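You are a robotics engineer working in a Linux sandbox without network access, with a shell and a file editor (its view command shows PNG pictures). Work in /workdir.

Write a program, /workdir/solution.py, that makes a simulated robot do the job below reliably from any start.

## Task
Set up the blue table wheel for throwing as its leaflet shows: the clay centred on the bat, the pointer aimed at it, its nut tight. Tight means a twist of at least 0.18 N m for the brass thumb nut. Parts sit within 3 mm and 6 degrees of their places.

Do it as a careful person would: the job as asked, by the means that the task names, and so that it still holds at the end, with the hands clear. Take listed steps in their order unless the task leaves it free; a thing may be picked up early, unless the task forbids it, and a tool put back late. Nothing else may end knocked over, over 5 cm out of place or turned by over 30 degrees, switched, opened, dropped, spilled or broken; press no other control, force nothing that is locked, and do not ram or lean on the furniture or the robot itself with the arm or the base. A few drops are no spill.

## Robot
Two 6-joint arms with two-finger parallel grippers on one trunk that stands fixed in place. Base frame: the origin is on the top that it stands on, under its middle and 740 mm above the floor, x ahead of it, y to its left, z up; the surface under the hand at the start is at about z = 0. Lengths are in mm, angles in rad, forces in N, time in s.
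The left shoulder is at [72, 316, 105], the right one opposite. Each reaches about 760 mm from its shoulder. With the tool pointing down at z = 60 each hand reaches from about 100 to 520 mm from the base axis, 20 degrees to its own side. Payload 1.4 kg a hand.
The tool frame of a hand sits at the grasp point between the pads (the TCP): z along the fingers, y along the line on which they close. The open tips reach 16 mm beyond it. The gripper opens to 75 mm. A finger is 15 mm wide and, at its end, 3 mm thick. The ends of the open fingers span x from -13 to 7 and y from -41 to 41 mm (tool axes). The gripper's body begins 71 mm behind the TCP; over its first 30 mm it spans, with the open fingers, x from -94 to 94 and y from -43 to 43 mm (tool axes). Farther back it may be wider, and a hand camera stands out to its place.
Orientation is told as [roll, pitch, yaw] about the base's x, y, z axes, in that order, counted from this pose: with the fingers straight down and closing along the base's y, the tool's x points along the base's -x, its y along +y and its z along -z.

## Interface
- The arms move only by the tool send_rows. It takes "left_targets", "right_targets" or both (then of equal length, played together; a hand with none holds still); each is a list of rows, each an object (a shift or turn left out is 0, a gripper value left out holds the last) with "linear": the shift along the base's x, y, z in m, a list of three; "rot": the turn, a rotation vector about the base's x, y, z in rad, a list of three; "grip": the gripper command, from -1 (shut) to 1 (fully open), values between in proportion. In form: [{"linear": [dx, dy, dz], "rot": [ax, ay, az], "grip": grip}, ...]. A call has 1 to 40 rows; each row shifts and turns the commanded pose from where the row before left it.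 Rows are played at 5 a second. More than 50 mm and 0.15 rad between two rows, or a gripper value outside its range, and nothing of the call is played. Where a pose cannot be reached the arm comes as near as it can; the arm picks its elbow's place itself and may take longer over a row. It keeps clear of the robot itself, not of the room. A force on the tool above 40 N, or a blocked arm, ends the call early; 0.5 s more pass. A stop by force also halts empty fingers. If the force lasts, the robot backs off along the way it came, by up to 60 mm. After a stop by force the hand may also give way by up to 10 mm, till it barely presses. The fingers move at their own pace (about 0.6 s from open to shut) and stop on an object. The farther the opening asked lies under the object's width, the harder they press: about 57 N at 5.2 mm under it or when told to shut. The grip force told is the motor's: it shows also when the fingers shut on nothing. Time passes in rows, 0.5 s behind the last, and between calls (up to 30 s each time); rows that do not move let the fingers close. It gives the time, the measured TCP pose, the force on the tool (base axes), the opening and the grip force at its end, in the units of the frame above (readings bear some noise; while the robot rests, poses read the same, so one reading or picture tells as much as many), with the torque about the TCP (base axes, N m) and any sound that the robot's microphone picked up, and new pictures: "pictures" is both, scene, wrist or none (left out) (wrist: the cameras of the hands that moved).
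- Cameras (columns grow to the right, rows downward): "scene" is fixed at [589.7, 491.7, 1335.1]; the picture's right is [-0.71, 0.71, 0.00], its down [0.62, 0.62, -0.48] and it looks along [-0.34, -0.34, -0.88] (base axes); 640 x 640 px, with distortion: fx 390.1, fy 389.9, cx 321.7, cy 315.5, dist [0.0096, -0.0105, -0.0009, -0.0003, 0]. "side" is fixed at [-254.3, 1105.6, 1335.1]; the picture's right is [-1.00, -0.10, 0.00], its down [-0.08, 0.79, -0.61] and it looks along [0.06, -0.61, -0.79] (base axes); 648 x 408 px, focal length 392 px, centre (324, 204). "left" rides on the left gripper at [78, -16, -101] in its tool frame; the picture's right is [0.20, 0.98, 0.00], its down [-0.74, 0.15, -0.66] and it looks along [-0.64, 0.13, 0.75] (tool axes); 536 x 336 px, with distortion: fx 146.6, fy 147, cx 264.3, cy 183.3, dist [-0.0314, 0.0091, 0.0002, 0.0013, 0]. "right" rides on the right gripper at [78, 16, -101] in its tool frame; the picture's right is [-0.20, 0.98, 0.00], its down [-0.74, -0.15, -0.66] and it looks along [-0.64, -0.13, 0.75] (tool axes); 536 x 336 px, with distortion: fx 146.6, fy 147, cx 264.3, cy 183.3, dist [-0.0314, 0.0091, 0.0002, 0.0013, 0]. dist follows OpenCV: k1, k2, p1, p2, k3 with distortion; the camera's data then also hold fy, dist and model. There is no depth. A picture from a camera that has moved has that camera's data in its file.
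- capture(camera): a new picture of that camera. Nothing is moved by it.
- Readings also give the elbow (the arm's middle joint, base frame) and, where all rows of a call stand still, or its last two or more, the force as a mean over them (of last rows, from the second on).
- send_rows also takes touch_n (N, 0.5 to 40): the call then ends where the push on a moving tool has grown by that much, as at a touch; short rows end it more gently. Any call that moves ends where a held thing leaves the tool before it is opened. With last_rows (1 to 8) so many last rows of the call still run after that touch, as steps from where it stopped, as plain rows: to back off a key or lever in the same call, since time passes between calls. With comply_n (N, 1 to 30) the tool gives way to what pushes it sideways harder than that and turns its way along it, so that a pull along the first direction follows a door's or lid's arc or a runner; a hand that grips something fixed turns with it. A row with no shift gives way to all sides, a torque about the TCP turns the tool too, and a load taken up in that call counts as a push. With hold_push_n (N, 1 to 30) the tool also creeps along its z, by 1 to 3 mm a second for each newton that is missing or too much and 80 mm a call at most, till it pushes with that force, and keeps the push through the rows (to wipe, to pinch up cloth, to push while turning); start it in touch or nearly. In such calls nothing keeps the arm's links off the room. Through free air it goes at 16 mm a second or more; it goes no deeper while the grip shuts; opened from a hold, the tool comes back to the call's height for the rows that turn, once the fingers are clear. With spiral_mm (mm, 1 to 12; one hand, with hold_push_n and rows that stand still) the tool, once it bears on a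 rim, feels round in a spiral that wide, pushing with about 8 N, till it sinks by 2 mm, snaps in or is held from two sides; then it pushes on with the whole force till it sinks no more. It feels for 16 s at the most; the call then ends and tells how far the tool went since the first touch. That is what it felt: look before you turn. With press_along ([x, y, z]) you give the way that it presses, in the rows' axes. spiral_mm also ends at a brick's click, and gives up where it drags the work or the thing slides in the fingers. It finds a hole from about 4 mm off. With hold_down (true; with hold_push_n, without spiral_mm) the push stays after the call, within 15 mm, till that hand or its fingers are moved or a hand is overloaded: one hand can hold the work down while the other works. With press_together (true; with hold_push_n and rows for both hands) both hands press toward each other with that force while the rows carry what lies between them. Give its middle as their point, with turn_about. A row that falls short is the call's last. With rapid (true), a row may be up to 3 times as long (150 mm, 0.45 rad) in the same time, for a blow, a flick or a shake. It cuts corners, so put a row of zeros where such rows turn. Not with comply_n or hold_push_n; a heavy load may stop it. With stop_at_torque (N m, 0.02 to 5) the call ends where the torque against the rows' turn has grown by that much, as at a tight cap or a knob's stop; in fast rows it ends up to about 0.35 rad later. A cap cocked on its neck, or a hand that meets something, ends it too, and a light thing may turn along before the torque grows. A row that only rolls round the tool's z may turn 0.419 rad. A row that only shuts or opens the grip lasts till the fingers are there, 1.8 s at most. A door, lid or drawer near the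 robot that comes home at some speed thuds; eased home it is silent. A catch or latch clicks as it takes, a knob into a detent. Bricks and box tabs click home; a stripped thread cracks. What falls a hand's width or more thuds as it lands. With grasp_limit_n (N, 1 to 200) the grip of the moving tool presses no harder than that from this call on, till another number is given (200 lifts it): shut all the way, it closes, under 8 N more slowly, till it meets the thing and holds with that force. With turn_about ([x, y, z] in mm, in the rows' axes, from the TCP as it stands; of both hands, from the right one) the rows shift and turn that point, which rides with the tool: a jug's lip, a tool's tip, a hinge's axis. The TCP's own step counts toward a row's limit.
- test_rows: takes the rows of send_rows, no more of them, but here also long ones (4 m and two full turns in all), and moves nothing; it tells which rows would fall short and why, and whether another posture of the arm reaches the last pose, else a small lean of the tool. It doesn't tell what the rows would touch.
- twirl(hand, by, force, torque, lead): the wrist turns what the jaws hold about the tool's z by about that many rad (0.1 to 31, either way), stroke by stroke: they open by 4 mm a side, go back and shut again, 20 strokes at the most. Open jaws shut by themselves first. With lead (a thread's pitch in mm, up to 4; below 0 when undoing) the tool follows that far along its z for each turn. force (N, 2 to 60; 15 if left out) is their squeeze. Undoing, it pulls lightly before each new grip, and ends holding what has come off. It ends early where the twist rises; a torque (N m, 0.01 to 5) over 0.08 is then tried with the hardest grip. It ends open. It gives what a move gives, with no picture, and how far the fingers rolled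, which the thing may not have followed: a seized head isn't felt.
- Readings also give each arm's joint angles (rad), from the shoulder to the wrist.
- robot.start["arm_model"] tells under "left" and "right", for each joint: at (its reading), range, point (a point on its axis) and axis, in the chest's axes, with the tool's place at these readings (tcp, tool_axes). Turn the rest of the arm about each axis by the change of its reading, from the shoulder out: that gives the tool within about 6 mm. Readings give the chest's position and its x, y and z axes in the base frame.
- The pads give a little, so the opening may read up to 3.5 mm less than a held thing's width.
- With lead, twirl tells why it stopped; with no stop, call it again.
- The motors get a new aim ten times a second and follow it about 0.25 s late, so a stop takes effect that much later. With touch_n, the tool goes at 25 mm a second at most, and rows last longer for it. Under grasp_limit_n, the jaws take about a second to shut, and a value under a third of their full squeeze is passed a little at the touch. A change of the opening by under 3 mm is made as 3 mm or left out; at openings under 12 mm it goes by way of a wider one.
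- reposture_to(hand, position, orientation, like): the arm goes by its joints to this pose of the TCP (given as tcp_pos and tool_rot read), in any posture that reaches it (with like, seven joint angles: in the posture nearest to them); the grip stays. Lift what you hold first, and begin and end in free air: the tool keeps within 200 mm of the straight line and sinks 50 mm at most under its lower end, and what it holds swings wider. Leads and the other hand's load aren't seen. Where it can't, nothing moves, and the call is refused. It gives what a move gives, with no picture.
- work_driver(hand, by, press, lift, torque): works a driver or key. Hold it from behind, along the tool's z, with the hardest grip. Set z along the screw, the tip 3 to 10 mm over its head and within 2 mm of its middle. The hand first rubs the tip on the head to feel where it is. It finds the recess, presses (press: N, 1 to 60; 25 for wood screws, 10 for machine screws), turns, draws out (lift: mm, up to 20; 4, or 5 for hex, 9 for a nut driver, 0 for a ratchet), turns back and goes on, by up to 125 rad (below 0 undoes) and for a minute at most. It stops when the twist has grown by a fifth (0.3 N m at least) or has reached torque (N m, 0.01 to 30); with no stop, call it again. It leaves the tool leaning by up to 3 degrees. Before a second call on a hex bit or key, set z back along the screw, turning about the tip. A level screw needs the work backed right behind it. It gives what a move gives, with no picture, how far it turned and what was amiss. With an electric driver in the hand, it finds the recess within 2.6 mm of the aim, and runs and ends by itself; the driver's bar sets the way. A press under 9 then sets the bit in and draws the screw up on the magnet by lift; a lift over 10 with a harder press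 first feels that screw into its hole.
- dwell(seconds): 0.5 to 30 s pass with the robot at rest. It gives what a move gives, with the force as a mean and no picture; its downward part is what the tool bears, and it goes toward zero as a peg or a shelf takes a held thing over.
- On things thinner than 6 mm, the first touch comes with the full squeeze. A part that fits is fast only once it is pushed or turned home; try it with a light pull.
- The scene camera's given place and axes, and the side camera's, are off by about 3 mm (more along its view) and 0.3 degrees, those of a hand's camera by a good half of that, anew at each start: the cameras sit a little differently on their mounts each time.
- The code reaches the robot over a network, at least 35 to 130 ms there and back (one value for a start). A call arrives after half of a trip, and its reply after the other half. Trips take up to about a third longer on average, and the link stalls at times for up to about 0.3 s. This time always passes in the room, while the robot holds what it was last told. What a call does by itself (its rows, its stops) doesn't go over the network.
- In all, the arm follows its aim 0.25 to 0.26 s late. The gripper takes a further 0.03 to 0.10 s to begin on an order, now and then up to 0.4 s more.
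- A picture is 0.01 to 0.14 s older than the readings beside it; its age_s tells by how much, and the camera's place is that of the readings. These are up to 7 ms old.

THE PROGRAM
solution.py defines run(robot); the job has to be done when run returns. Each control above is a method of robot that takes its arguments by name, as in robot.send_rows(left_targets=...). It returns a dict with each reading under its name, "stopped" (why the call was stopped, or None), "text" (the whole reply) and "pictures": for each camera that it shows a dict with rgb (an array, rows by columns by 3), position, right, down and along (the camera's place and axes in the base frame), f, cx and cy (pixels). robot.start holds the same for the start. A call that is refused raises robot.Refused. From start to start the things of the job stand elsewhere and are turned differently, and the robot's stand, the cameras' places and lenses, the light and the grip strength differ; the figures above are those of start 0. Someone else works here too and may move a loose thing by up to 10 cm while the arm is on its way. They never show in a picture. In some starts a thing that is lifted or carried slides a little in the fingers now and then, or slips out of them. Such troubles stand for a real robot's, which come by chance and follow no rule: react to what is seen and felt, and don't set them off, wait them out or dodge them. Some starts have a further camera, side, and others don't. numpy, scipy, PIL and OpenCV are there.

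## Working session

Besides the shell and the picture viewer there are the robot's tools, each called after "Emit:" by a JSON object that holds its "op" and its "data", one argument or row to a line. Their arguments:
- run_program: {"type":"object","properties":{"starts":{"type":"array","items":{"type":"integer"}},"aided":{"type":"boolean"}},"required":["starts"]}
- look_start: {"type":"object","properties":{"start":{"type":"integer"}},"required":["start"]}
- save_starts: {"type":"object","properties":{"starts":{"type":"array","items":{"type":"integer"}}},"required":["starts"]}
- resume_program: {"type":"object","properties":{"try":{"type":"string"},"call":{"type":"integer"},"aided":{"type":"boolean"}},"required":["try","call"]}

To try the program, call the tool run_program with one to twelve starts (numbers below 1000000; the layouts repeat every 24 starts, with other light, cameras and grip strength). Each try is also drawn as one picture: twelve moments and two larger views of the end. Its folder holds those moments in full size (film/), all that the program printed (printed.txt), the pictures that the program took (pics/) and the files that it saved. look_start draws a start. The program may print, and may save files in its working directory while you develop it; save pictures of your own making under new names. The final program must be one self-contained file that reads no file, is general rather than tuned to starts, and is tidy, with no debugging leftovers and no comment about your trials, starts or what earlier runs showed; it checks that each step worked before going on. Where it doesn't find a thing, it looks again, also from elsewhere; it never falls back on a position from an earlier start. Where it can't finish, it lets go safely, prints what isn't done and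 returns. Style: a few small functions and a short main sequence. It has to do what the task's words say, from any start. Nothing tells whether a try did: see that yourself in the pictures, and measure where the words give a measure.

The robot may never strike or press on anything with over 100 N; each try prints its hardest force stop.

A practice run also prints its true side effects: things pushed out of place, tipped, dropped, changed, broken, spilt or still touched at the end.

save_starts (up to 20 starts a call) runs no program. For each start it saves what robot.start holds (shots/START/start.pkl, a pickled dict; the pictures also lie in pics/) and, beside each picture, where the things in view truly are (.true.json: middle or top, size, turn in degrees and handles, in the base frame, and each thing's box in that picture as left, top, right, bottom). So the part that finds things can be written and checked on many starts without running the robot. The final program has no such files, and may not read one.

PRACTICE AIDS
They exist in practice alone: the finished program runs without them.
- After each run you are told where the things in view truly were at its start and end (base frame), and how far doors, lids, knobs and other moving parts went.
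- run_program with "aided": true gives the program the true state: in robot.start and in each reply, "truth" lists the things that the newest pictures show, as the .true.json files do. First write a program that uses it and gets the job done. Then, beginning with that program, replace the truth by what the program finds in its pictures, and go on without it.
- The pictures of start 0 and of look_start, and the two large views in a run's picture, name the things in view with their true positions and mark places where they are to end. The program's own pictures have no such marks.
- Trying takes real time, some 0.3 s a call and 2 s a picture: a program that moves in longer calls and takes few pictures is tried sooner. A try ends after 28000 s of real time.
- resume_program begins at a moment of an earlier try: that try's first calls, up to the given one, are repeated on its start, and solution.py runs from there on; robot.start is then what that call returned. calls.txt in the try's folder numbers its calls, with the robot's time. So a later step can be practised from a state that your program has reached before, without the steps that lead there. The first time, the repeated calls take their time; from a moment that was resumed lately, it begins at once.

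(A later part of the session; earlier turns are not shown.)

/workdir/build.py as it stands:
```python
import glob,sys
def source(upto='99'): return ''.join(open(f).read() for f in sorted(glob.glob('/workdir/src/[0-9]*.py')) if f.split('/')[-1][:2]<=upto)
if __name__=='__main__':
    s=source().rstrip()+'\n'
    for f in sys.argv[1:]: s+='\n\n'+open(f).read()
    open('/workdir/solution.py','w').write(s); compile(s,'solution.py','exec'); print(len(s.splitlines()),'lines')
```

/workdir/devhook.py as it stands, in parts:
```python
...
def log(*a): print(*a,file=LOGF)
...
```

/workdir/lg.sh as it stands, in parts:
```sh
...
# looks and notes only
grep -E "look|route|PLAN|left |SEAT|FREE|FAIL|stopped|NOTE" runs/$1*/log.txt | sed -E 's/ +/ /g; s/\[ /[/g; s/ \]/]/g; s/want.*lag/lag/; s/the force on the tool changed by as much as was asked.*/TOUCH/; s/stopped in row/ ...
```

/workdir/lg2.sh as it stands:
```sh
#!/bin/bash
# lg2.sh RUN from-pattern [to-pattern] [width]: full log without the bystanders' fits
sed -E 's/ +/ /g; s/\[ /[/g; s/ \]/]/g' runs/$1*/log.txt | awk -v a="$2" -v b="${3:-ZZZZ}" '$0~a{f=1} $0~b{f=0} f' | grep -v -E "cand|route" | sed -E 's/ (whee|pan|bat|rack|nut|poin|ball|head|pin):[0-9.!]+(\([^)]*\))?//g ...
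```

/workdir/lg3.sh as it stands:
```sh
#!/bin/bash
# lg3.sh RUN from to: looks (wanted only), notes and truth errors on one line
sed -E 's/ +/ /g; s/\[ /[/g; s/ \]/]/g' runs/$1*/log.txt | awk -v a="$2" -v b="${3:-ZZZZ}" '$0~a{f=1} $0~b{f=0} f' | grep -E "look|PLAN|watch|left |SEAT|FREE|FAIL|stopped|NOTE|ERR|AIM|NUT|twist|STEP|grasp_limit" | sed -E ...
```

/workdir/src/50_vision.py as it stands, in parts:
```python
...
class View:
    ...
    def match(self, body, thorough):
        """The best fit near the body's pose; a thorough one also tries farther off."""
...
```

```bash
cd /workdir && ./lg3.sh 032_start77 "STEP first pin" "HUNT" 200
```

```text
STEP first pin
PLAN pin left 0.75 False [-1.4 5.2 18.8 88.3 115. -32.1]
 look103 l RACK:0.78 PIN:0.68 | ERR rack [-0.6 -1.1 -1.3 0.2 0.] pin [-0.6 -0.7 -1.2 0.3 0.]
 look106 l RACK:0.79 PIN:0.82 | ERR rack [-0.7 -1.1 -1.3 0.2 0.] pin [-0.6 -0.8 -1.1 0.2 0.]
 look108 l RACK:0.76 PIN:0.66 | ERR rack [-0.7 -1.1 -1.3 0.2 0.] pin [-0.7 -0.8 -1.1 0.2 0.]
 look112 l PIN:0.65 | ERR pin [-0.7 -0.8 -1.2 0.2 0.]
113 l {'grasp_limit_n': 200} w 10.5 53.8 ['head pan, tilt: [0.288, 1.045]']
 look116 l PIN*:0.86([-3.5 0.2 -1.3]5.0) | ERR pin [-0.2 -1.9 -1.6 5.2 1.]
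 look118 l PIN*:0.87 HEAD:0.88 | ERR pin [0.3 -0.2 1. 0.4 6.] head [-0.4 0.1 0.2 0.2 0.]
 look121 l PIN*:0.81 HEAD:0.90 | ERR pin [0.5 -1. 1. 0.2 6.] head [-0.4 0.1 0.2 0.2 0.]
 look125 l PIN*:0.87 HEAD:0.90 | ERR pin [0.3 -0.1 0.9 0.5 6.] head [-0.5 0.1 0.1 0.1 0.]
126 l {'touch_n': 5} w 10.5 54.6 @ 6 (left hand): TOUCH
 look127 l PIN*:0.73 HEAD:0.90([-0.1 -0.5 0.]3.3) | ERR pin [0.1 -0.2 0.1 0.3 6.] head [-0.6 0.3 -0.9 3.1 4.]
 left [-0.48 -0.02 12.2]
128 l {'hold_push_n': 8, 'spiral_mm': 3, 'press_along': [0, 0, -1]} w 10.5 54.3 ['the left tool went since the first touch: [0.1, 0.2, -0.6]', 'head pan, tilt: [0.288, 1.045]']
 look129 l PIN*:0.52 HEAD:0.86 | ERR pin [0.2 0.4 -0.8 1.4 1.] head [-0.5 0.1 -0.9 3.8 4.]
 left after spiral [0.86 -0.33 0.91]
 SEAT [0.86 -0.33 0.91 3.79 -1.73 -0.75]
 look132 l PIN:0.76 HEAD:0.91([0.2 0.3 -0.]4.0) | ERR pin [0.7 0.3 0.2 0.3 0.] head [-0.3 -0.3 0.1 0.3 0.]
 FREE [-0.34 -0.55 0.1 0.19 -0.09 0.02]
STEP second pin
PLAN pin right 0.83 False [-3.6 0. 19.4 0. 150. 0.]
 look135 r RACK:0.78 PIN:0.70 | ERR rack [-0.9 -0.1 -1.4 0.2 0.] pin [-0.8 -0.8 -1.3 0.1 0.]
 look137 r RACK:0.76 PIN:0.65 | ERR rack [-0.9 -0.1 -1.4 0.1 0.] pin [-0.8 -0.9 -1.3 0.1 0.]
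 look139 r RACK:0.70 PIN:0.61 | ERR rack [-1. -0.1 -1.4 0.1 0.] pin [-0.8 -0.9 -1.2 0.1 0.]
 look142 r PIN:0.42 | ERR pin [-0.8 -0.8 -1.2 0.1 0.]
143 r {'grasp_limit_n': 200} w 10.5 53.8 ['head pan, tilt: [0.288, 1.045]']
 look146 r PIN*:0.62 | ERR pin [-1.4 -0.7 -0.6 0.5 0.]
 look148 r PIN*:0.42 HEAD:0.72([-0. -0.6 0.6]0.8) | ERR pin [-0. -1. 0.5 0.7 1.] head [-0.3 -0.9 0.7 0.3 0.]
 look151 r PIN*:0.55([-6.8 0. -3.]5.0) HEAD:0.74!6 | ERR pin [4.1 0.9 7.3 4.4 1.] head [-0.3 -0.9 0.7 0.3 0.]
 look157 r PIN*:0.75([-2.3 -0.1 -1.5]0.5) HEAD:0.71 | ERR pin [5.8 1.1 8.6 0.5 5.] head [-0.3 -0.7 0.8 0.9 1.]
158 r {'touch_n': 5} w 10.2 53.5 @ 3 (right hand): TOUCH
 look159 r PIN*:0.73 HEAD:0.71([0.2 0.2 0.1]1.4) | ERR pin [6. 0.7 8.7 0.4 5.] head [-0.2 -0.7 -0.1 2.1 2.]
 left [2.86 0.86 20.95]
 look161 r PIN*:0.64 HEAD:0.73([-0.1 -0.1 0.]2.0) | ERR pin [5.8 1.1 9.6 0.3 6.] head [-0.2 -0.5 0.9 0.4 0.]
 watch left 2.11 [354.5 167.1 178.6 61.2 79.8 -56.1]
 look164 l WHEE:0.00 | ERR
 look165 r PIN*:0.63 HEAD:0.78 | ERR pin [5.6 1. 9.7 0.1 5.] head [0.1 -0.2 0.6 0.2 0.]
 look166 l HEAD:0.85 PIN:0.89([1.8 -0. 0.5]0.9) | ERR head [0.2 -0.1 0.5 0.2 0.] pin [4.3 0.6 8.5 1. 5.]
 look168 r PIN*:0.51([0.4 0. 0.1]1.8) HEAD:0.75 | ERR pin [4.3 1.1 8.1 1.6 7.] head [0.2 -0.1 0.5 0.2 0.]
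 look169 l HEAD:0.82 PIN:0.84 | ERR head [0.2 -0.1 0.5 0.2 0.] pin [4.3 1.1 8.1 1.3 7.]
 look175 r PIN*:0.78([-2.3 0. -1.4]2.0) HEAD:0.74([0.2 0.4 0.1]2.7) | ERR pin [5.8 1. 9.7 2.1 8.] head [0.4 -0.2 -0.5 2.6 3.]
 look176 l HEAD:0.80 PIN:0.99 | ERR head [0.3 -0.3 -0.4 2.8 3.] pin [5.7 0.9 9.9 2.6 8.]
177 r {'touch_n': 5} w 10.2 53.4 @ 2 (right hand): TOUCH
 look178 r PIN*:0.61 HEAD:0.73 | ERR pin [5.8 1. 10.1 1.3 8.] head [0.4 -0. 0.6 1.7 1.]
 look179 l HEAD:0.84!7 PIN:0.91 | ERR head [0.3 -0.1 0.7 1.2 1.] pin [5.9 1.7 10. 1.4 8.]
 left [1.19 0.16 21.44]
 look181 r PIN*:0.60([0.1 0. -0.]2.0) HEAD:0.75([-0.8 0.1 0.7]3.1) | ERR pin [4.4 1.3 9.7 0.7 7.] head [-0.6 -0.5 0.5 3.9 4.]
 look182 l HEAD:0.85!5([0.9 0.6 -0.9]0.4) PIN:0.00 | ERR head [0.3 0. -0.4 4.2 4.] pin [4.4 1.3 9.6 0.6 7.]
 left after spiral [2.27 0.04 22.38]
 look184 r PIN*:0.67 HEAD:0.77 | ERR pin [4.9 1.4 10.5 0.6 7.] head [0.6 0.1 -0.3 4.4 4.]
 look185 l HEAD:0.85 PIN:0.00 | ERR head [0.5 0. -0.3 4.5 4.] pin [4.9 1.4 10.5 0.6 7.]
 look186 r PIN*:0.72 HEAD:0.75 | ERR pin [4.8 1.3 10.4 0.5 7.] head [0.6 0. -0.3 4.4 4.]
 look187 l HEAD:0.85 PIN:0.00 | ERR head [0.6 -0. -0.3 4.4 4.] pin [4.9 1.3 10.4 0.5 7.]
 look193 r PIN*:0.61 HEAD:0.75 | ERR pin [5.9 0. 10.1 4.6 7.] head [0.6 0. -0.2 4.4 4.]
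 look194 l HEAD:0.85 PIN:0.00 | ERR head [0.6 -0. -0.3 4.5 4.] pin [5.8 0. 10.1 4.6 7.]
 look200 r PIN*:0.65 HEAD:0.74([-0.6 -0.6 -1.5]0.1) | ERR pin [5. 0.5 8.8 4.6 7.] head [-0. -0.6 -1.7 4.4 5.]
 look201 l HEAD:0.86!8([0.2 0.3 1.2]0.5) PIN:0.00 | ERR head [0.2 -0.4 -0.5 4.9 5.] pin [5. 0.4 9.6 4.8 7.]
202 r {'touch_n': 5} w 10.5 54.1 @ 7 (right hand): TOUCH
 look203 r PIN*:0.53 HEAD:0.74([1.3 -0.1 4.4]0.9) | ERR pin [9.3 1.3 8.1 7. 53.] head [1.5 -0.3 3.9 4.1 4.]
 look204 l HEAD:0.84([-0.6 -0.7 -4.4]0.4) PIN:0.00 | ERR head [0.9 -1. -0.5 4. 4.] pin [9.3 1.3 8. 6.9 53.]
 left [15.21 4.05 15.52]
 look206 r PIN*:0.47 HEAD:0.75([0.2 0.1 1.9]4.0) | ERR pin [9.7 1.1 5.7 5.7 54.] head [1.2 -0.3 2.4 0.6 0.]
 look207 l HEAD:0.86([0.1 -1. -2.3]0.6) PIN:0.00 | ERR head [1.3 -1.3 0.1 0.1 0.] pin [9.7 1.1 5.6 5.7 54.]
 look208 r PIN*:0.46 HEAD:0.73!8([-0.6 1. 0.3]0.1) | ERR pin [9. 0.9 4.5 5.5 54.] head [0.7 -0.3 0.4 0.1 0.]
 look209 l HEAD:0.87 PIN:0.00 | ERR head [0.8 -0.3 0.4 0.1 0.] pin [9. 0.9 4.5 5.5 54.]
 look213 r PIN*:0.48 HEAD:0.71 | ERR pin [8.2 0.8 3.7 0.5 59.] head [0.7 -0.1 0.3 0. 0.]
 look214 l HEAD:0.83 PIN:0.93([-0.8 -0.1 1.3]0.1) | ERR head [0.7 -0.1 0.3 0. 0.] pin [9.5 1. 2.8 0.5 59.]
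 look220 r PIN*:0.74([-5.4 -0. -3.2]5.2) HEAD:0.76 | ERR pin [13.3 2.1 8.3 5.5 58.] head [0.5 -0. 0.3 0.2 0.]
 look221 l HEAD:0.84 PIN:0.73([2.4 -0. 0.7]2.7) | ERR head [0.6 0. 0.3 0.1 0.] pin [11.4 1.6 6.6 2.7 58.]
222 r {'touch_n': 5} w 10.5 54.2 @ 6 (right hand): TOUCH
 look223 r PIN*:0.77([-2.2 -0. -1.6]5.5) HEAD:0.77 | ERR pin [13.3 2.3 9.2 7.4 59.] head [0.4 0.2 0.3 0.3 0.]
 look224 l HEAD:0.84 PIN:0.88([-2.6 0. -1.7]1.5) | ERR head [0.5 0.2 0.2 0.1 0.] pin [15. 2.7 11.7 8.8 59.]
 left [5.23 1.59 20.54]
 look226 r PIN*:0.28 HEAD:0.74 | ERR pin [14.3 3. 11.9 8.8 59.] head [0.5 0.1 0.3 0.5 0.]
 look227 l HEAD:0.83 PIN:0.77([1.2 -0. 2.1]1.8) | ERR head [0.6 0.2 0.2 0.2 0.] pin [14. 2.9 9.4 7. 59.]
 look228 r PIN*:0.67([0.8 -0. 0.3]0.4) HEAD:0.73 | ERR pin [13.4 2.8 8.8 6.7 59.] head [0.6 0.2 0.2 0.2 0.]
 look229 l HEAD:0.87 PIN:0.72([-0.2 0. 0.1]1.8) | ERR head [0.7 0.2 0.2 0.2 0.] pin [13.6 2.8 8.9 8.5 59.]
 look235 r PIN*:0.55 HEAD:0.72 | ERR pin [14.7 2.9 7.5 2.8 64.] head [0.6 0.3 0.2 0.2 0.]
 look236 l HEAD:0.85 PIN:0.37 | ERR head [0.7 0.3 0.2 0.2 0.] pin [14.7 2.9 7.4 2.8 64.]
 look242 r PIN*:0.58 HEAD:0.69 | ERR pin [14.4 2.9 6.3 1.4 65.] head [0.5 0.4 0.2 0.3 0.]
 look243 l HEAD:0.86 PIN:0.32 | ERR head [0.6 0.4 0.2 0.2 0.] pin [14.4 2.9 6.3 1.4 65.]
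244 r {'touch_n': 5} w 10.5 54.4 @ 3 (right hand): TOUCH
 look245 r PIN*:0.64 HEAD:0.72 | ERR pin [14.3 2.8 6.3 1.4 66.] head [0.5 0.7 0.2 0.3 0.]
 look246 l HEAD:0.84 PIN:0.41 | ERR head [0.5 0.6 0.2 0.1 0.] pin [14.2 2.8 6.4 1.4 66.]
 left [-1.56 -3.78 14.31]
 look248 r PIN*:0.61 HEAD:0.74 | ERR pin [14.3 2.6 6.5 0.9 66.] head [0.4 0.7 0.2 0.4 0.]
 look249 l HEAD:0.86!5 PIN:0.65 | ERR head [0.6 0.7 0.2 0.2 0.] pin [14.2 2.6 6.7 0.9 66.]
 look250 r PIN*:0.56 HEAD:0.74 | ERR pin [14.2 2.6 6.6 0.9 66.] head [0.6 0.7 0.2 0.2 0.]
 look251 l HEAD:0.80 PIN:0.60 | ERR head [0.6 0.7 0.2 0.2 0.] pin [14.1 2.6 6.7 0.9 66.]
 look257 r PIN*:0.52 HEAD:0.72 | ERR pin [13.9 2.6 7.1 1.3 65.] head [0.6 0.7 0.2 0.2 0.]
 look258 l HEAD:0.86 PIN:0.58 | ERR head [0.6 0.7 0.2 0.2 0.] pin [13.8 2.6 7.1 1.3 65.]
 look264 r PIN*:0.63 HEAD:0.71 | ERR pin [14.4 3. 6.6 0.9 65.] head [0.5 0.7 0.2 0.3 0.]
 look265 l HEAD:0.83 PIN:0.58 | ERR head [0.6 0.7 0.2 0.1 0.] pin [14.4 3. 6.6 0.9 65.]
266 r {'touch_n': 5} w 10.5 54.3 @ 2 (right hand): TOUCH
 look267 r PIN*:0.64 HEAD:0.71 | ERR pin [14.5 2.8 7.2 1.1 65.] head [0.5 0.7 0.2 0.8 0.]
 look268 l HEAD:0.86 PIN:0.82([1.4 -0. 2.2]1.9) | ERR head [0.6 0.7 0.1 0.7 0.] pin [13.8 2.6 4.6 1.4 65.]
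 left [-1.37 -2.92 12.18]
 look270 r PIN*:0.71([-2.3 -0. -1.4]0.2) HEAD:0.73 | ERR pin [15.5 2.5 5.9 1.4 65.] head [0.6 0.8 0.1 0.5 0.]
 look271 l HEAD:0.88 PIN:0.54 | ERR head [0.7 0.7 0.1 0.3 0.] pin [15.6 2.5 5.6 1.2 65.]
NOTE the pin does not go into its place
272 r {'touch_n': 5} w 10.5 54.1 @ 4 (right hand): TOUCH
 watch left 4.78 [291.3 109.7 261.6 36.4 136. -13.3]
 look277 l
 watch right 4.29 [304.3 10.9 261.6 -54.3 131. 19.7]
 look280 r
 watch left 4.24 [341. 147.8 261.6 88.3 115. -32.1]
 look283 l
```

```bash
cd /workdir && cat zm.py ovm.py; python zm.py 032_start77 45 142 146 148 151 157 166 176 179
```

```text
# zoomed crops around a body: python zm.py RUN name size k1 k2 ...
import build,sys; exec(build.source('80')); exec(open('devlib.py').read())
def log(*a): pass
def crop(view,uv,h,sc,bodies=()):
    u,v=np.round(uv).astype(int); M=np.array([[sc,0,-(u-h)*sc+(sc-1)/2],[0,sc,-(v-h)*sc+(sc-1)/2]],float)
    im=cv2.warpAffine((255*(view.image[:,:,::-1]/255)**.7).astype(np.uint8),M,(2*h*sc,2*h*sc),flags=cv2.INTER_CUBIC)
    for b in bodies:
        E=view.edges(b,b.pose)
        for p in view.pixels(place(inv(view.camera.pose)@b.pose,E[:,:3])): cv2.circle(im,tuple(np.round(M@[*p,1]).astype(int).tolist()),1,(0,255,0),-1)
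    return im
if __name__=='__main__':
    run,h=sys.argv[1],int(sys.argv[2]); ims=[]
    for a in sys.argv[3:]:
        k,*at=a.split(':'); c,arm,view,wanted=restore(run,int(k)); arm.look(*wanted,view=view); b=wanted[0]
        p=np.array([float(x) for x in at[0].split(',')]) if at else b.shape.middle
        uv=view.pixels(place(inv(view.camera.pose)@b.pose,p)); sc=max(1,190//h)
        A,B=crop(view,uv,h,sc),crop(view,uv,h,sc,c.things[1:]); cv2.putText(A,k,(2,14),0,.5,(255,0,255)); ims.append(np.vstack([A,B]))
    cv2.imwrite('v/z.png',np.hstack(ims))
import sys; from mont import *
r=glob.glob(f'runs/{sys.argv[1]}*')[0] if '/' not in sys.argv[1] else sys.argv[1]
ks=sys.argv[2:]; mont([f'{r}/ov/{int(k):03d}.jpg' for k in ks],2 if len(ks)>1 else 1,scale=.92 if len(ks)>1 else 1.6)
```

View /workdir/v/z.png

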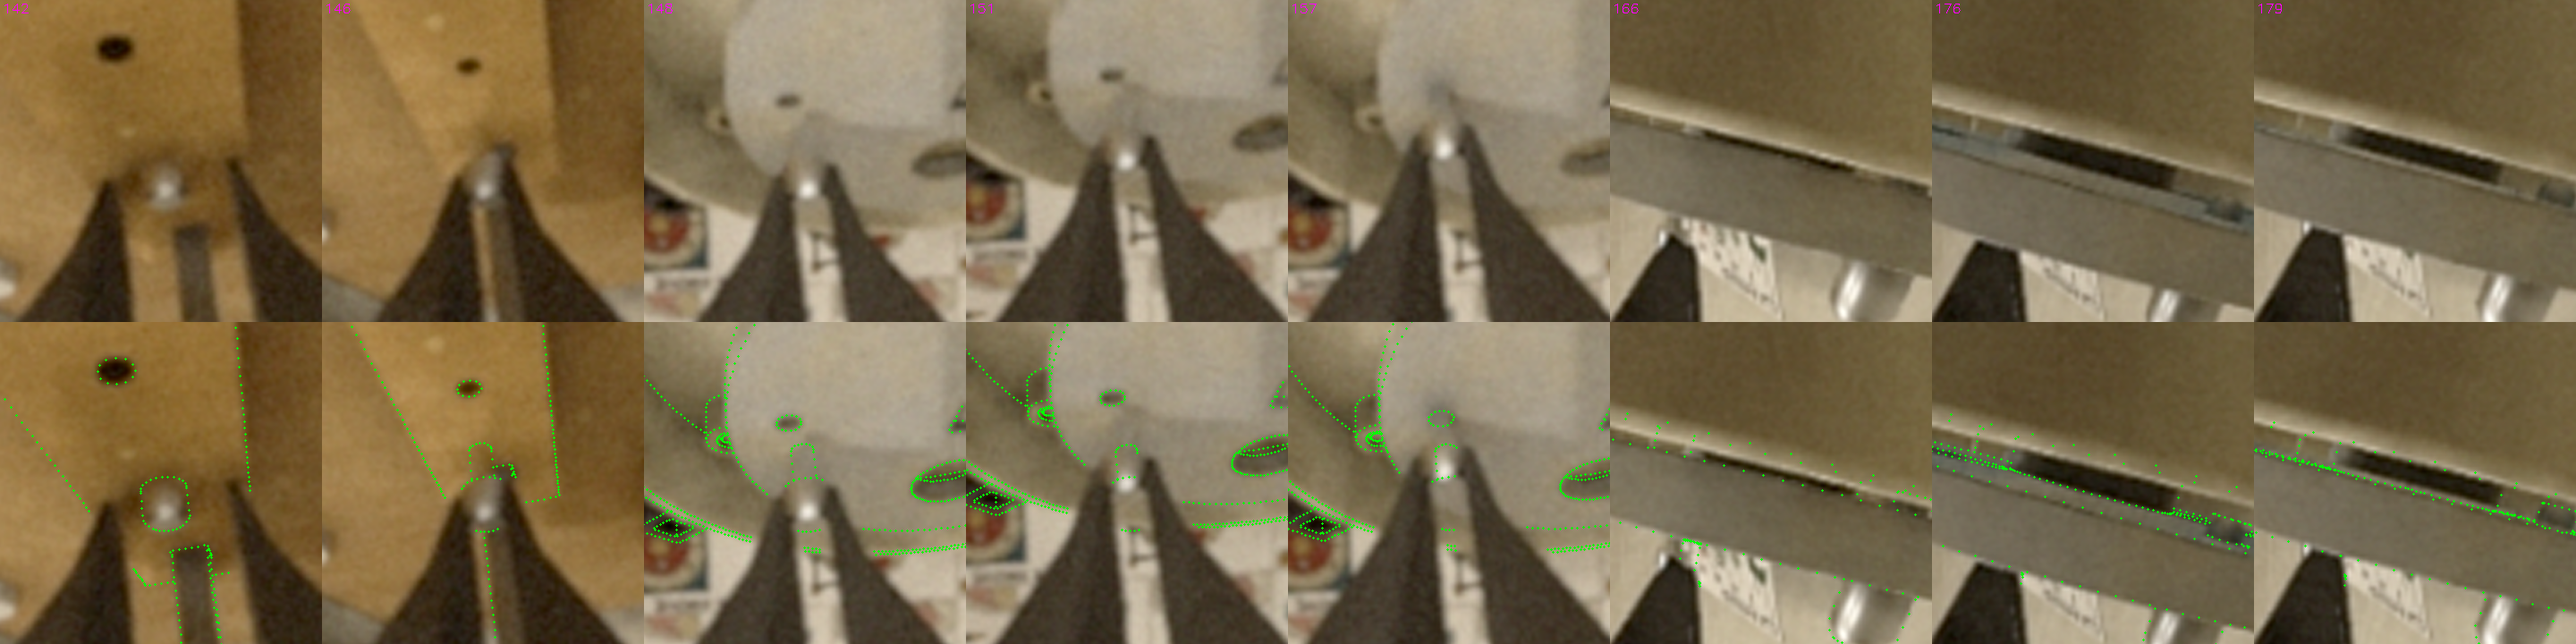

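```bash
cd /workdir && python zm.py 032_start92 38 281:0,0,0 282:101.9,-101.9,96 298:0,0,0 299:101.9,-101.9,96 386:0,0,0 387:101.9,-101.9,96; ./lg2.sh 032_start92 "STEP post" "HUNT" 200 | grep -v ERR | sed -n 22,75p
```

```text
 watch left 1.99 [419. 131. 241.3 64.3 111.3 -33.5]
 look270 l [-0.4 -0.4 1. -0.1 -0. -0.] WHEE:0.80 post:0.77
 look271 r [0.7 -1.4 0.3 -0.1 -0. -0.1] POST*:0.80 WHEE:0.75
 look272 l [-0. -0. 0.1 0. 0. 0.] WHEE:0.80 POST:0.77
273 t457.1 r n3 at [481.4 12.7 161.4] want [-0. 1. -10.] lag [-1.3 -0.8 -1.4] F [1.1 0.9 0.4] M [-0.01, 0.03, -0.02] w 11.3 50.8 ['head pan, tilt: [0.264, 0.932]']
274 t457.9 r n1 at [482.1 13.1 162.9] want [0.9 0.5 1.] lag [-0.2 -0.1 0.5] F [-1.7 -2.4 -1.1] M [0.03, 0.03, 0.0] w 11.3 51.2 ['head pan, tilt: [0.264, 0.932]']
 look275 r [-0.1 -0.3 -0.3 -0. 0.1 -0.2] POST*:0.83 WHEE:0.74
 look276 l [0. -0. 0. 0. 0. 0.] WHEE:0.82 POST:0.65
277 t461.4 r n2 at [481.3 13.9 155.] want [0.6 0.6 -5.5] lag [-1.4 0.4 -2.1] F [1.6 0.5 -0.1] M [-0.04, 0.02, 0.04] w 11.3 51.0 ['head pan, tilt: [0.264, 0.932]']
278 t462.2 r n1 at [482.2 14.6 157.4] want [1. -0.3 1.5] lag [0. 1. 0.9] F [-0.4 -0.9 -1.2] M [0.02, 0.02, 0.04] w 11.3 51.1 ['head pan, tilt: [0.264, 0.932]']
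279 t463.0 r n1 at [482.5 14.3 157.3] want [0.2 -0.7 -0.2] lag [0.1 0.4 0.1] F [-0.2 0.1 -0.4] M [0.01, 0.04, 0.01] w 11.3 51.2 ['head pan, tilt: [0.264, 0.932]']
280 t463.8 r n1 at [483.1 13.3 157.1] want [0.1 -0.5 -0.1] lag [0.5 -0.5 -0.1] F [0.7 0.8 -0.4] M [-0.01, 0.01, 0.0] w 11.3 51.4 ['head pan, tilt: [0.264, 0.932]']
 look281 r [-0.3 0.2 -0.2 0. 0.1 0.1] POST*:0.87 WHEE:0.70
 look282 l [-0. -0. 0. 0. -0. 0.] WHEE:0.83 POST:0.69
283 t468.2 r n19 {'touch_n': 5} at [485.1 15.1 153.7] want [-0.2 -0. -37.7] lag [2.5 1.5 34.4] F [-2.1 -0.9 -0.6] M [0.02, -0.01, -0.03] w 11.3 51.2 @ 7 (right hand): TOUCH
 look284 r [-0.5 0.5 0.1 0. 0. 0.] POST*:0.84 WHEE:0.74!5
 look285 l [0. -0.1 0.1 -0. -0. -0.] WHEE:0.90 POST:0.76
 left [2.44 1.67 30.4]
286 t471.9 r n3 at [484.2 13.6 164.4] want [0. -0.1 11.6] lag [-0.3 -1. -0.8] F [-3.4 -1.5 -3.2] M [0.03, -0.02, -0.02] w 11.3 50.6 ['head pan, tilt: [0.264, 0.932]']
 look287 r [-0.5 0.3 0.2 -0. 0. 0.] POST*:0.80 WHEE:0.75
 look288 l [0. -0. 0. 0. 0. 0.] WHEE:0.79 POST:0.67
 look289 r [-0.1 0.1 0. -0. -0. -0.] POST*:0.84 WHEE:0.72
 look290 l [0. -0. 0. 0. 0. 0.] WHEE:0.78 POST:0.67
291 t477.8 r n1 at [482.7 13.2 163.2] want [-1.1 -0.8 -1.7] lag [0.1 -0. 0.2] F [-3.1 -1.3 -1.5] M [-0.01, -0.01, -0.01] w 11.0 51.2 ['head pan, tilt: [0.264, 0.932]']
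 look292 r [-0.2 0.2 -0.1 -0. 0. 0.] POST*:0.77 WHEE:0.75
 look293 l [0. -0. 0. 0. 0. 0.] WHEE:0.79 POST:0.69
294 t481.4 r n2 at [481.3 13.2 154.] want [0.1 -0.1 -6.1] lag [-1.4 -0.1 -3.] F [2.4 1.2 0.2] M [-0.02, 0.02, -0.04] w 11.0 51.9 ['head pan, tilt: [0.264, 0.932]']
295 t482.2 r n1 at [482.5 14.1 157.2] want [0.9 0. 2.1] lag [0.3 0.9 1.1] F [-1.6 -0.8 -1.4] M [0.0, 0.0, -0.03] w 11.0 51.0 ['head pan, tilt: [0.264, 0.932]']
296 t483.0 r n1 at [483.9 13.4 157.9] want [0.1 -0.5 -0.1] lag [1.3 -0.2 0.8] F [-0.8 0. -1.] M [-0.01, 0.01, 0.01] w 11.0 50.8 ['head pan, tilt: [0.264, 0.932]']
297 t483.8 r n1 at [482.5 13.4 156.6] want [-0.8 -0.1 -0.5] lag [-0.6 0.1 -0.8] F [1.8 0.7 0.2] M [0.0, 0.02, 0.01] w 11.0 51.3 ['head pan, tilt: [0.264, 0.932]']
 look298 r [0.5 -0.4 -0.5 -0.1 -0. -0.] POST*:0.81 WHEE:0.69
 look299 l [0. -0. 0. 0. 0. 0.] WHEE:0.85 POST:0.64
300 t487.8 r n19 {'touch_n': 5} at [482.2 12.9 152.5] want [-0.5 0.4 -37.] lag [-0.3 -0.5 33.3] F [-0.8 -0.7 1.2] M [-0.01, -0.02, -0.02] w 11.0 50.9 @ 4 (right hand): TOUCH
 look301 r [0.4 -0.6 0.2 -0. -0. -0.1] POST*:0.87 WHEE:0.69
 look302 l [0. -0. 0. 0. 0. 0.] WHEE:0.94 POST:0.71
 left [0.62 -0.14 29.69]
303 t498.5 r n3 {'hold_push_n': 8, 'spiral_mm': 3, 'press_along': [0, 0, -1]} at [485.7 11.7 140.] want [0. 0. 0.] lag [2.7 -1.4 -12.9] F [-0.1 1.1 1.9] M [0.03, -0.02, -0.09] w 11.0 51.0 @ 3 (right h
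 look304 r [-0.9 0.7 0.2 0. 0.1 0.1] POST*:0.83 WHEE:0.81!5
 look305 l [-0.1 -0.1 0. -0. 0. -0.] WHEE:0.82 POST:0.66
 left after spiral [2.71 0.53 17.32]
306 t501.8 r n1 at [483.9 14.6 140.6] want [-2.3 0.6 1.2] lag [1.3 1.5 -0.8] F [-3.9 -0.1 -4.] M [0.22, -0.21, -0.16] w 11.0 50.9 ['head pan, tilt: [0.264, 0.932]']
307 t503.2 r n11 {'touch_n': 7} at [483.5 15.2 140.3] want [-1.4 -1.4 -21.5] lag [1. 1.9 21.2] F [-2.8 -1.1 -2.3] M [0.15, -0.15, -0.11] w 11.0 51.2 @ 4 (right hand): TOUCH
 look308 r [0.6 -1.1 -0.4 -0.1 0. -0.1] POST*:0.89 WHEE:0.76
 look309 l [-0. -0. 0. 0. 0. 0.] WHEE:0.82 POST:0.77
 left [2.34 0.17 16.97]
310 t507.6 r n7 at [484. 12. 163.9] want [0.1 -0.1 25.] lag [-0.9 -1.4 -1.2] F [-2.6 -1.7 -2.7] M [0.02, -0.04, 0.01] w 11.0 51.0 ['head pan, tilt: [0.264, 0.932]']
 look311 r [-0.2 0.2 0.4 0. 0. -0.] POST*:0.85([1.8 -0.1 -1.6]3.3) WHEE:0.75
 look312 l [-0. -0. 0. 0. 0. 0.] WHEE:0.78 POST:0.77([0.7 0. -0.6]1.3)
 look313 r [-0. 0.1 0. -0. -0. -0.] POST*:0.87 WHEE:0.76
 look314 l [-0. -0. -0. 0. 0. 0.] WHEE:0.79 POST:0.79
315 t513.4 r n1 at [482.1 12. 160.3] want [-1. 1.2 -1.2] lag [-0.6 -1.4 -2.9] F [3.1 1.2 0.5] M [-0.06, 0.04, -0.03] w 11.0 50.9 ['head pan, tilt: [0.264, 0.932]']
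316 t514.3 r n1 at [481.4 12.8 161.1] want [0.4 0.9 2.1] lag [-1.1 -0.1 -1.3] F [2.8 2.3 0.3] M [-0.03, 0.07, -0.01] w 11.0 50.8 ['head pan, tilt: [0.264, 0.932]']
317 t515.1 r n1 at [481.9 11.6 162.7] want [0.8 0.2 1.3] lag [-0.2 -1.4 0.3] F [2. 1.9 -0.4] M [-0.03, 0.05, -0.02] w 11.0 50.8 ['head pan, tilt: [0.264, 0.932]']
318 t515.9 r n1 at [483.4 13.1 166.2] want [0.4 0.9 0.4] lag [1.1 0.7 3.1] F [-1.6 -1. -1.1] M [0.0, -0.01, 0.01] w 11.0 50.7 ['head pan, tilt: [0.264, 0.932]']
```

View /workdir/v/z.png

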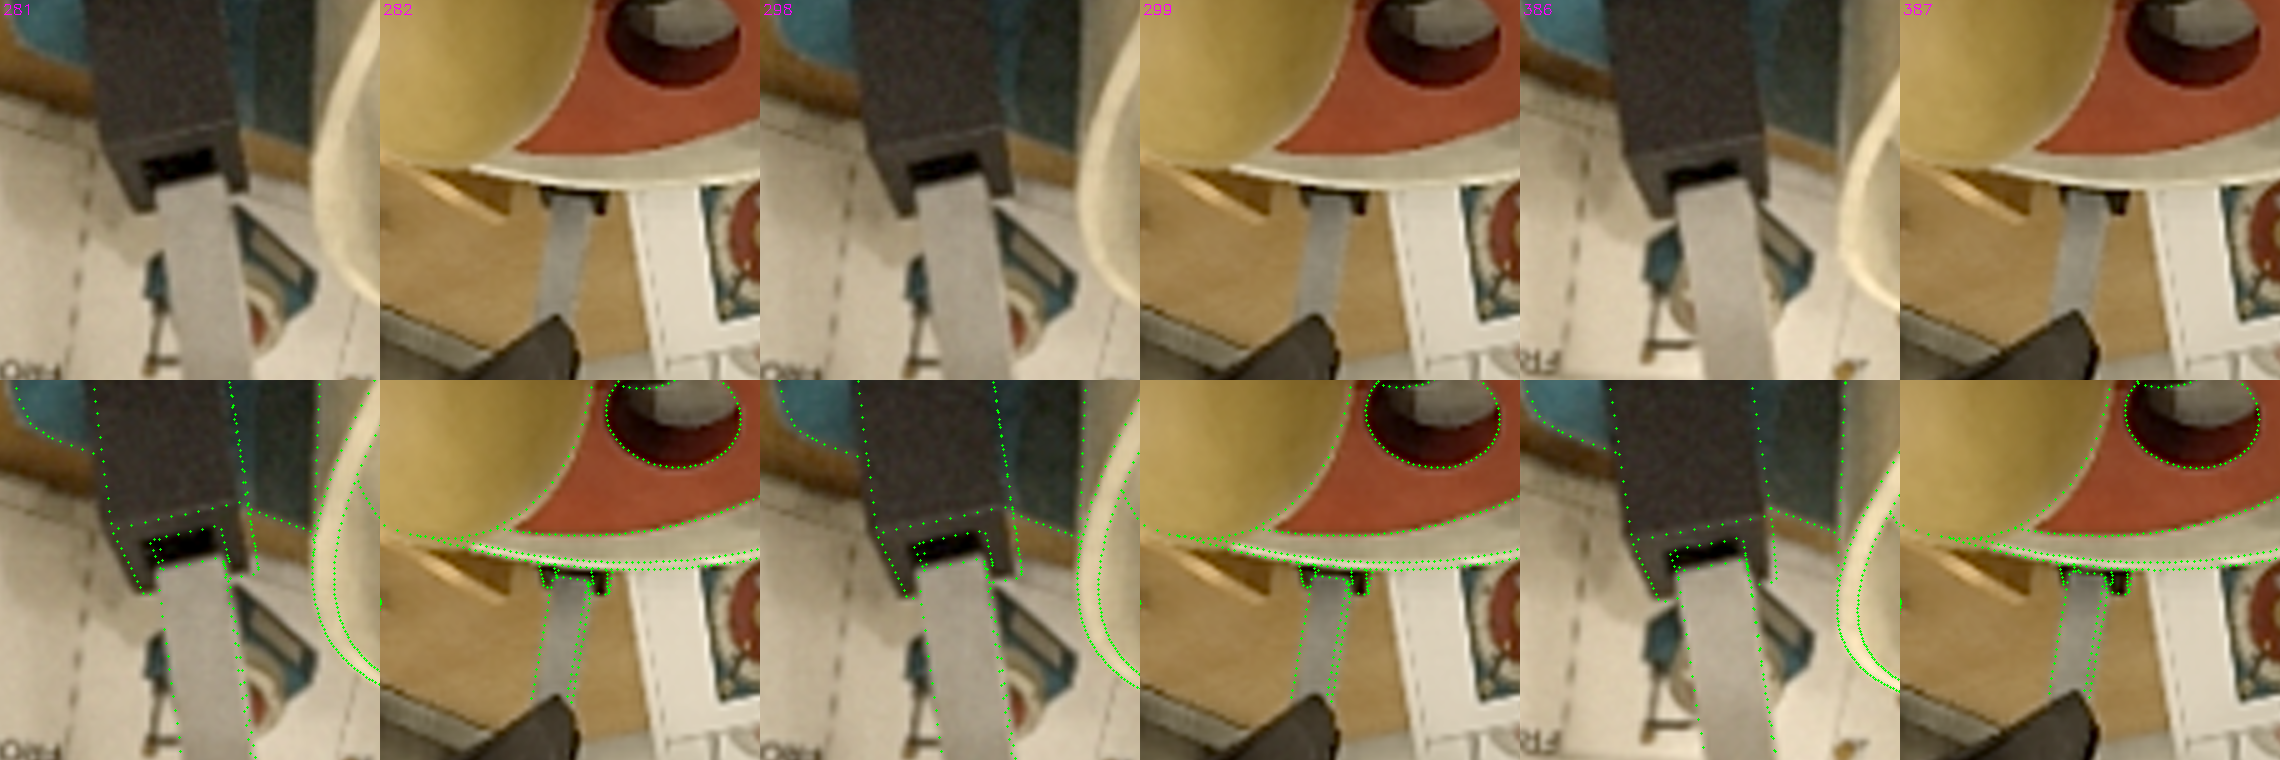

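```bash
cd /workdir && cat > st1.py <<'E'
# insertion outcomes per step: python st1.py RUNGLOB...
import sys,glob,re,collections
out=collections.defaultdict(list)
for g in sys.argv[1:]:
  for d in sorted(glob.glob(f'runs/{g}*')):
    step=None; s=''
    for l in list(open(d+'/log.txt'))+['STEP end']:
        if l.startswith('STEP'):
            if step and s: out[step].append(f"{d.split('start')[1]}:{s}")
            step=l.split()[-1] if 'half' not in l else 'pan'; s=''
        m=re.match(r'\s+left (after \w+ )?\[(.*)\]',l)
        if m:
            x,y,z=map(float,m[2].split()); s+=(' ~' if m[1] else ' ')+('IN' if z<2.3 else f'({x:.0f},{y:.0f},{z:.0f})'.replace('-0,','0,'))
        if l.startswith('NOTE'): s+=' N'
for k,v in out.items(): print(k,' | '.join(v),'\n')
E
python st1.py 027 028 029 032
```

```text
pan 39: IN | 39: IN | 48: N IN | 48: (0,0,18) (0,0,18) (1,0,19) (-2,0,18) (1,0,19) (0,0,19) | 50: IN | 50: (0,-1,13) IN | 51: IN | 51: IN | 52: (1,0,13) IN | 52: IN | 57: IN | 57: IN | 48: N (3,0,16) (2,-1,15) (3,-1,15) (3,-1,15) (2,-1,15) ~(8,6,19) (3,1,16) | 50: IN | 50: N IN | 58: (0,1,9) IN | 58: IN | 59: IN | 59: IN | 48: IN | 48: IN | 50: IN | 50: N IN | 59: IN | 59: IN | 77: IN | 77: (0,0,18) ~IN | 84: IN | 84: (-1,1,12) IN | 85: (3,-2,15) (1,0,15) ~(2,-1,21) IN | 85: IN | 86: (0,0,13) IN | 86: (-1,-3,18) (1,0,15) ~(2,-1,16) IN | 87: IN | 87: IN | 91: IN | 91: IN | 92: IN | 92: IN 

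head 39: IN | 50: IN | 51: IN | 52: IN | 57: IN | 50: IN | 58: IN | 59: IN | 48: IN | 50: IN | 59: IN | 77: IN | 84: IN | 85: IN | 86: IN | 87: (0,0,14) IN | 91: IN | 92: IN 

pin 39: (0,0,10) IN | 39: IN | 50: IN | 50: IN | 51: IN | 51: IN | 52: IN | 52: IN | 57: (0,0,10) IN | 57: IN | 50: IN | 50: IN N | 58: IN | 58: IN | 59: (-1,1,12) ~IN | 59: IN | 48: IN | 48: IN | 50: IN | 50: IN | 59: IN | 59: (2,0,5) (1,0,5) ~(1,0,5) IN | 77: (0,0,12) ~IN | 77: (3,1,21) (1,0,21) ~(2,0,22) (15,4,16) (5,2,21) (-2,-4,14) (-1,-3,12) N (-1,-1,3) N IN N (1,0,2) (3,1,3) IN | 84: (1,0,3) (1,0,2) ~(1,0,2) IN | 84: IN | 85: IN | 85: IN | 86: (-1,0,12) ~IN | 86: IN | 87: (0,0,12) ~(0,0,13) (0,0,2) (0,0,3) ~IN | 87: IN | 91: IN | 91: IN | 92: (-1,0,8) IN | 92: IN 

bat 39: IN | 50: IN | 51: IN | 52: IN | 57: IN | 58: IN | 59: IN | 48: IN | 50: IN | 59: IN | 77: IN (1,0,6) (1,-1,6) ~(1,0,6) (3,-2,10) (3,-2,11) (1,-1,10) ~(0,1,7) (0,-1,8) ~(1,1,7) (0,-1,11) ~(-1,-1,8) (-1,-3,10) (0,-3,11) N IN (1,0,12) ~(1,2,4) (0,-1,5) ~IN N (1,-1,11) ~(1,1,10) (2,-1,6) (2,-1,6) (4,-2,7) (3,-1,7) (4,-2,9) (3,-1,9) (2,0,10) N (-1,-2,9) ~(4,1,4) (2,0,5) ~(4,3,3) (2,-1,9) ~(4,0,5) (3,0,5) IN | 84: IN | 85: IN IN | 86: IN | 87: IN | 91: IN | 92: IN 

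clay 39: IN | 50: N IN | 51: N IN | 52: IN | 57: IN | 58: N IN | 59: IN | 48: IN | 50: N IN | 59: IN | 77: IN | 84: IN | 85: IN | 86: IN | 87: IN | 91: IN | 92: IN 

post 39: (1,0,29) ~IN | 50: (3,5,30) (0,-1,29) (2,2,30) (1,-2,29) (0,0,30) ~(1,0,5) (1,0,6) (1,-1,3) IN | 51: (2,4,30) (1,-1,29) (0,0,30) ~(2,1,4) (1,0,4) IN | 52: (-1,0,30) ~IN | 57: (1,2,30) (1,2,30) ~IN IN | 58: (0,0,30) ~IN | 59: (0,2,30) ~IN (0,-1,27) (1,0,28) ~IN | 48: (0,1,30) ~(9,10,31) (3,4,30) (1,0,30) ~(1,0,8) (1,0,8) ~IN | 50: (1,1,30) ~IN (0,1,30) ~IN | 59: (1,0,31) ~(1,-2,12) IN | 77: (1,2,30) (1,0,28) (0,0,29) ~IN | 84: (0,2,30) (0,-2,27) (1,0,29) ~IN | 85: (1,1,29) ~IN | 86: (1,3,30) (0,1,30) ~(6,7,30) IN | 87: (1,0,31) ~IN | 91: (2,2,30) (0,0,30) ~IN | 92: (2,2,30) (1,0,30) ~(3,1,17) (2,0,17) (3,3,30) (1,1,30) ~(11,10,31) (2,3,30) (0,1,31) ~(9,8,31) N 

pointer 39: IN (0,1,15) (1,0,14) IN | 50: (0,-2,14) (2,0,14) (2,0,14) (0,1,14) (1,0,26) ~IN | 51: N (0,-1,15) IN | 52: IN | 57: IN | 58: IN | 59: (0,0,5) IN N (-3,-1,28) IN | 48: IN IN | 50: IN | 59: N N IN IN | 77: IN IN | 84: (7,-4,27) IN | 85: IN IN | 86: IN IN | 87: IN IN | 91: IN IN 

nut 39: IN | 50: (-1,-1,7) (3,4,6) (2,1,6) (0,0,6) ~(4,3,5) (4,2,5) (2,2,6) | 51: (0,1,3) IN | 52: IN IN | 57: IN (2,-1,4) ~IN | 58: N IN | 59: N N N (1,1,3) (1,0,3) ~(3,0,3) (6,-2,3) (6,0,4) (0,0,3) ~(2,0,3) (5,0,3) (-1,-1,6) ~(1,-1,6) | 48: IN | 50: (0,2,5) ~(2,4,6) IN | 59: IN (6,-3,6) (2,-1,6) (5,-3,6) (5,-2,5) (0,0,5) ~IN | 77: IN | 84: IN IN | 85: (1,1,6) ~(2,4,6) IN | 86: IN IN | 87: IN | 91: IN 
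```

```bash
cd /workdir && for r in runs/02[789]* runs/032*; do echo -n "${r#runs/} "; awk '/STEP post/{f=1} /STEP pointer/{f=0} f' $r/log.txt | sed -E 's/ +/ /g; s/\[ /[/g; s/ \]/]/g' | awk '/ERR/{e=$0} /touch_n.: 5/&&!t{t=1; printf "first %s",e} /SEAT/&&!s{s=1; printf "%s %s",$0,e} /watch/&&!w{w=1; printf "%s %s %s|",$4,$5,$6}'; echo; done | sed 's/ERR post//g'
```

```text
027_start39 first   [0.6 -1.2 0.3 0.4 1.] SEAT [2.68 0.2 -0.78 0.61 -2.19 0.9]   [1. -0.4 -0.5 2.3 1.]
027_start48 
027_start50 first   [0.1 -2.2 -0.1 0.5 1.] SEAT [-0.43 -1.53 -0.05 -0.45 -0.15 -0.08]   [-0.7 -0.9 0.2 0.5 1.]
027_start51 first   [-0.2 -1. 0.3 0. 0.] SEAT [1.16 -0.47 0.41 -0.19 -0.56 0.07]   [0.4 -1.2 0.7 0.6 1.]
027_start52 first   [0.3 -0.8 0.9 0.3 1.] SEAT [1.91 0.92 0.17 0.66 -0.83 -0.21]   [0.8 -0.8 0.5 1.1 0.]
027_start57 first   [-0.7 -1.7 0.7 0.3 0.] SEAT [0.59 -0.41 -0.46 0.11 -0.13 -0.14]   [1.3 -0.4 -0.2 0.2 1.]
028_start48 
028_start50 
028_start58 224.7 237.9 48.6|first   [-0.1 -1.3 1.6 0.2 1.] SEAT [1.61 1.27 0.54 1.97 -2.11 -0.1]   [-0. 0. 0.8 2.9 2.]
028_start59 228.4 238. 48.6|first   [0.1 -1.6 0.9 0.2 0.] SEAT [2.35 -0.5 1.33 0.19 -3.52 -2.72]   [-0. -0.5 1.5 3.5 2.]
029_start48 [417. 244.7 241.1|first   [-0.6 -2.3 0.5 0.1 1.] SEAT [1.12 -0.28 -0.09 0.77 -0.61 -0.28]   [-0.7 -2.1 0.2 1. 1.]
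029_start50 [409.1 136.6 241.2|first   [-0.2 -1.7 1. 0.1 0.] SEAT [1.03 -0.25 0.03 0.59 0.43 -3.06]   [-0.6 -0.8 0.3 0.7 2.]
029_start59 [412.9 242.7 240.8|first   [-0.3 -1.2 1. 0.2 1.] SEAT [1.07 0.15 0.75 -0.1 -0.4 -0.29]   [0.5 -0.6 1. 0.4 1.]
032_start77 [422. 149.7 241.2|first   [0.4 -0.3 -0.2 0.2 0.] SEAT [0.45 -0.56 -0.39 -0.12 0.16 0.04]   [0.5 -0.3 -0.1 0.2 0.]
032_start84 [413. 242.1 241.2|first   [0.2 -1.6 0.7 0. 0.] SEAT [1.43 0.7 -0. 0.89 -0.9 -0.2]   [0.3 -0.3 0.3 1.3 0.]
032_start85 [418.6 140.5 241.3|first   [-0.1 -2.4 -0.1 0.1 0.] SEAT [1.63 -0.57 -0.66 0.95 -0.87 -0.03]   [-0.5 -1.6 -0.4 1.3 0.]
032_start86 [418.5 249.9 241.3|first   [0.3 -1.5 -0.1 0.3 1.] SEAT [1.22 -0.24 -0.05 -0.27 -0.46 -0.33]   [0.6 -0.8 0.2 0.5 0.]
032_start87 first   [-0.1 -1.6 0.6 0. 0.] SEAT [0.91 -1.08 0.07 0.14 -0.18 0.31]   [0.6 -1.1 0.4 0.2 0.]
032_start90 
032_start91 [405.7 148.9 241.2|first   [-0.4 -1. 0.7 0.3 0.] SEAT [1.1 -0.1 0.09 0.8 -0.29 0.]   [-0.3 -0.9 0.4 0.9 1.]
032_start92 [419. 131. 241.3|first   [0.1 -2.5 1. 0.1 0.]
```

```bash
cd /workdir && python zm.py 032_start92 19 267:0,0,0 271:0,0,0 ; cp v/z.png v/z1.png; grep -n "look.*POST\*" runs/032_start85/log.txt | head -3 | cut -c1-60;  grep -n "look.*POST\*" runs/032_start87/log.txt | head -3 | cut -c1-60
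```

```text
531:   look310 r [-0.   0.2 -0.2  0.   0.   0.1] POST*:0.83 
540:   look314 r [ 1.2 -1.8 -0.2 -0.1  0.  -0.3] POST*:0.80 
547:   look319 r [-0.2  0.3 -0.2  0.   0.1 -0. ] POST*:0.84 
474:   look276 l [ 0.   0.2 -0.8  0.1  0.   0. ] POST*:0.82 
478:   look278 l [ 0.2 -2.1  0.5 -0.2 -0.  -0.3] POST*:0.79 
483:   look282 l [ 0.   0.2  0.4 -0.1 -0.1  0.1] POST*:0.78 
```

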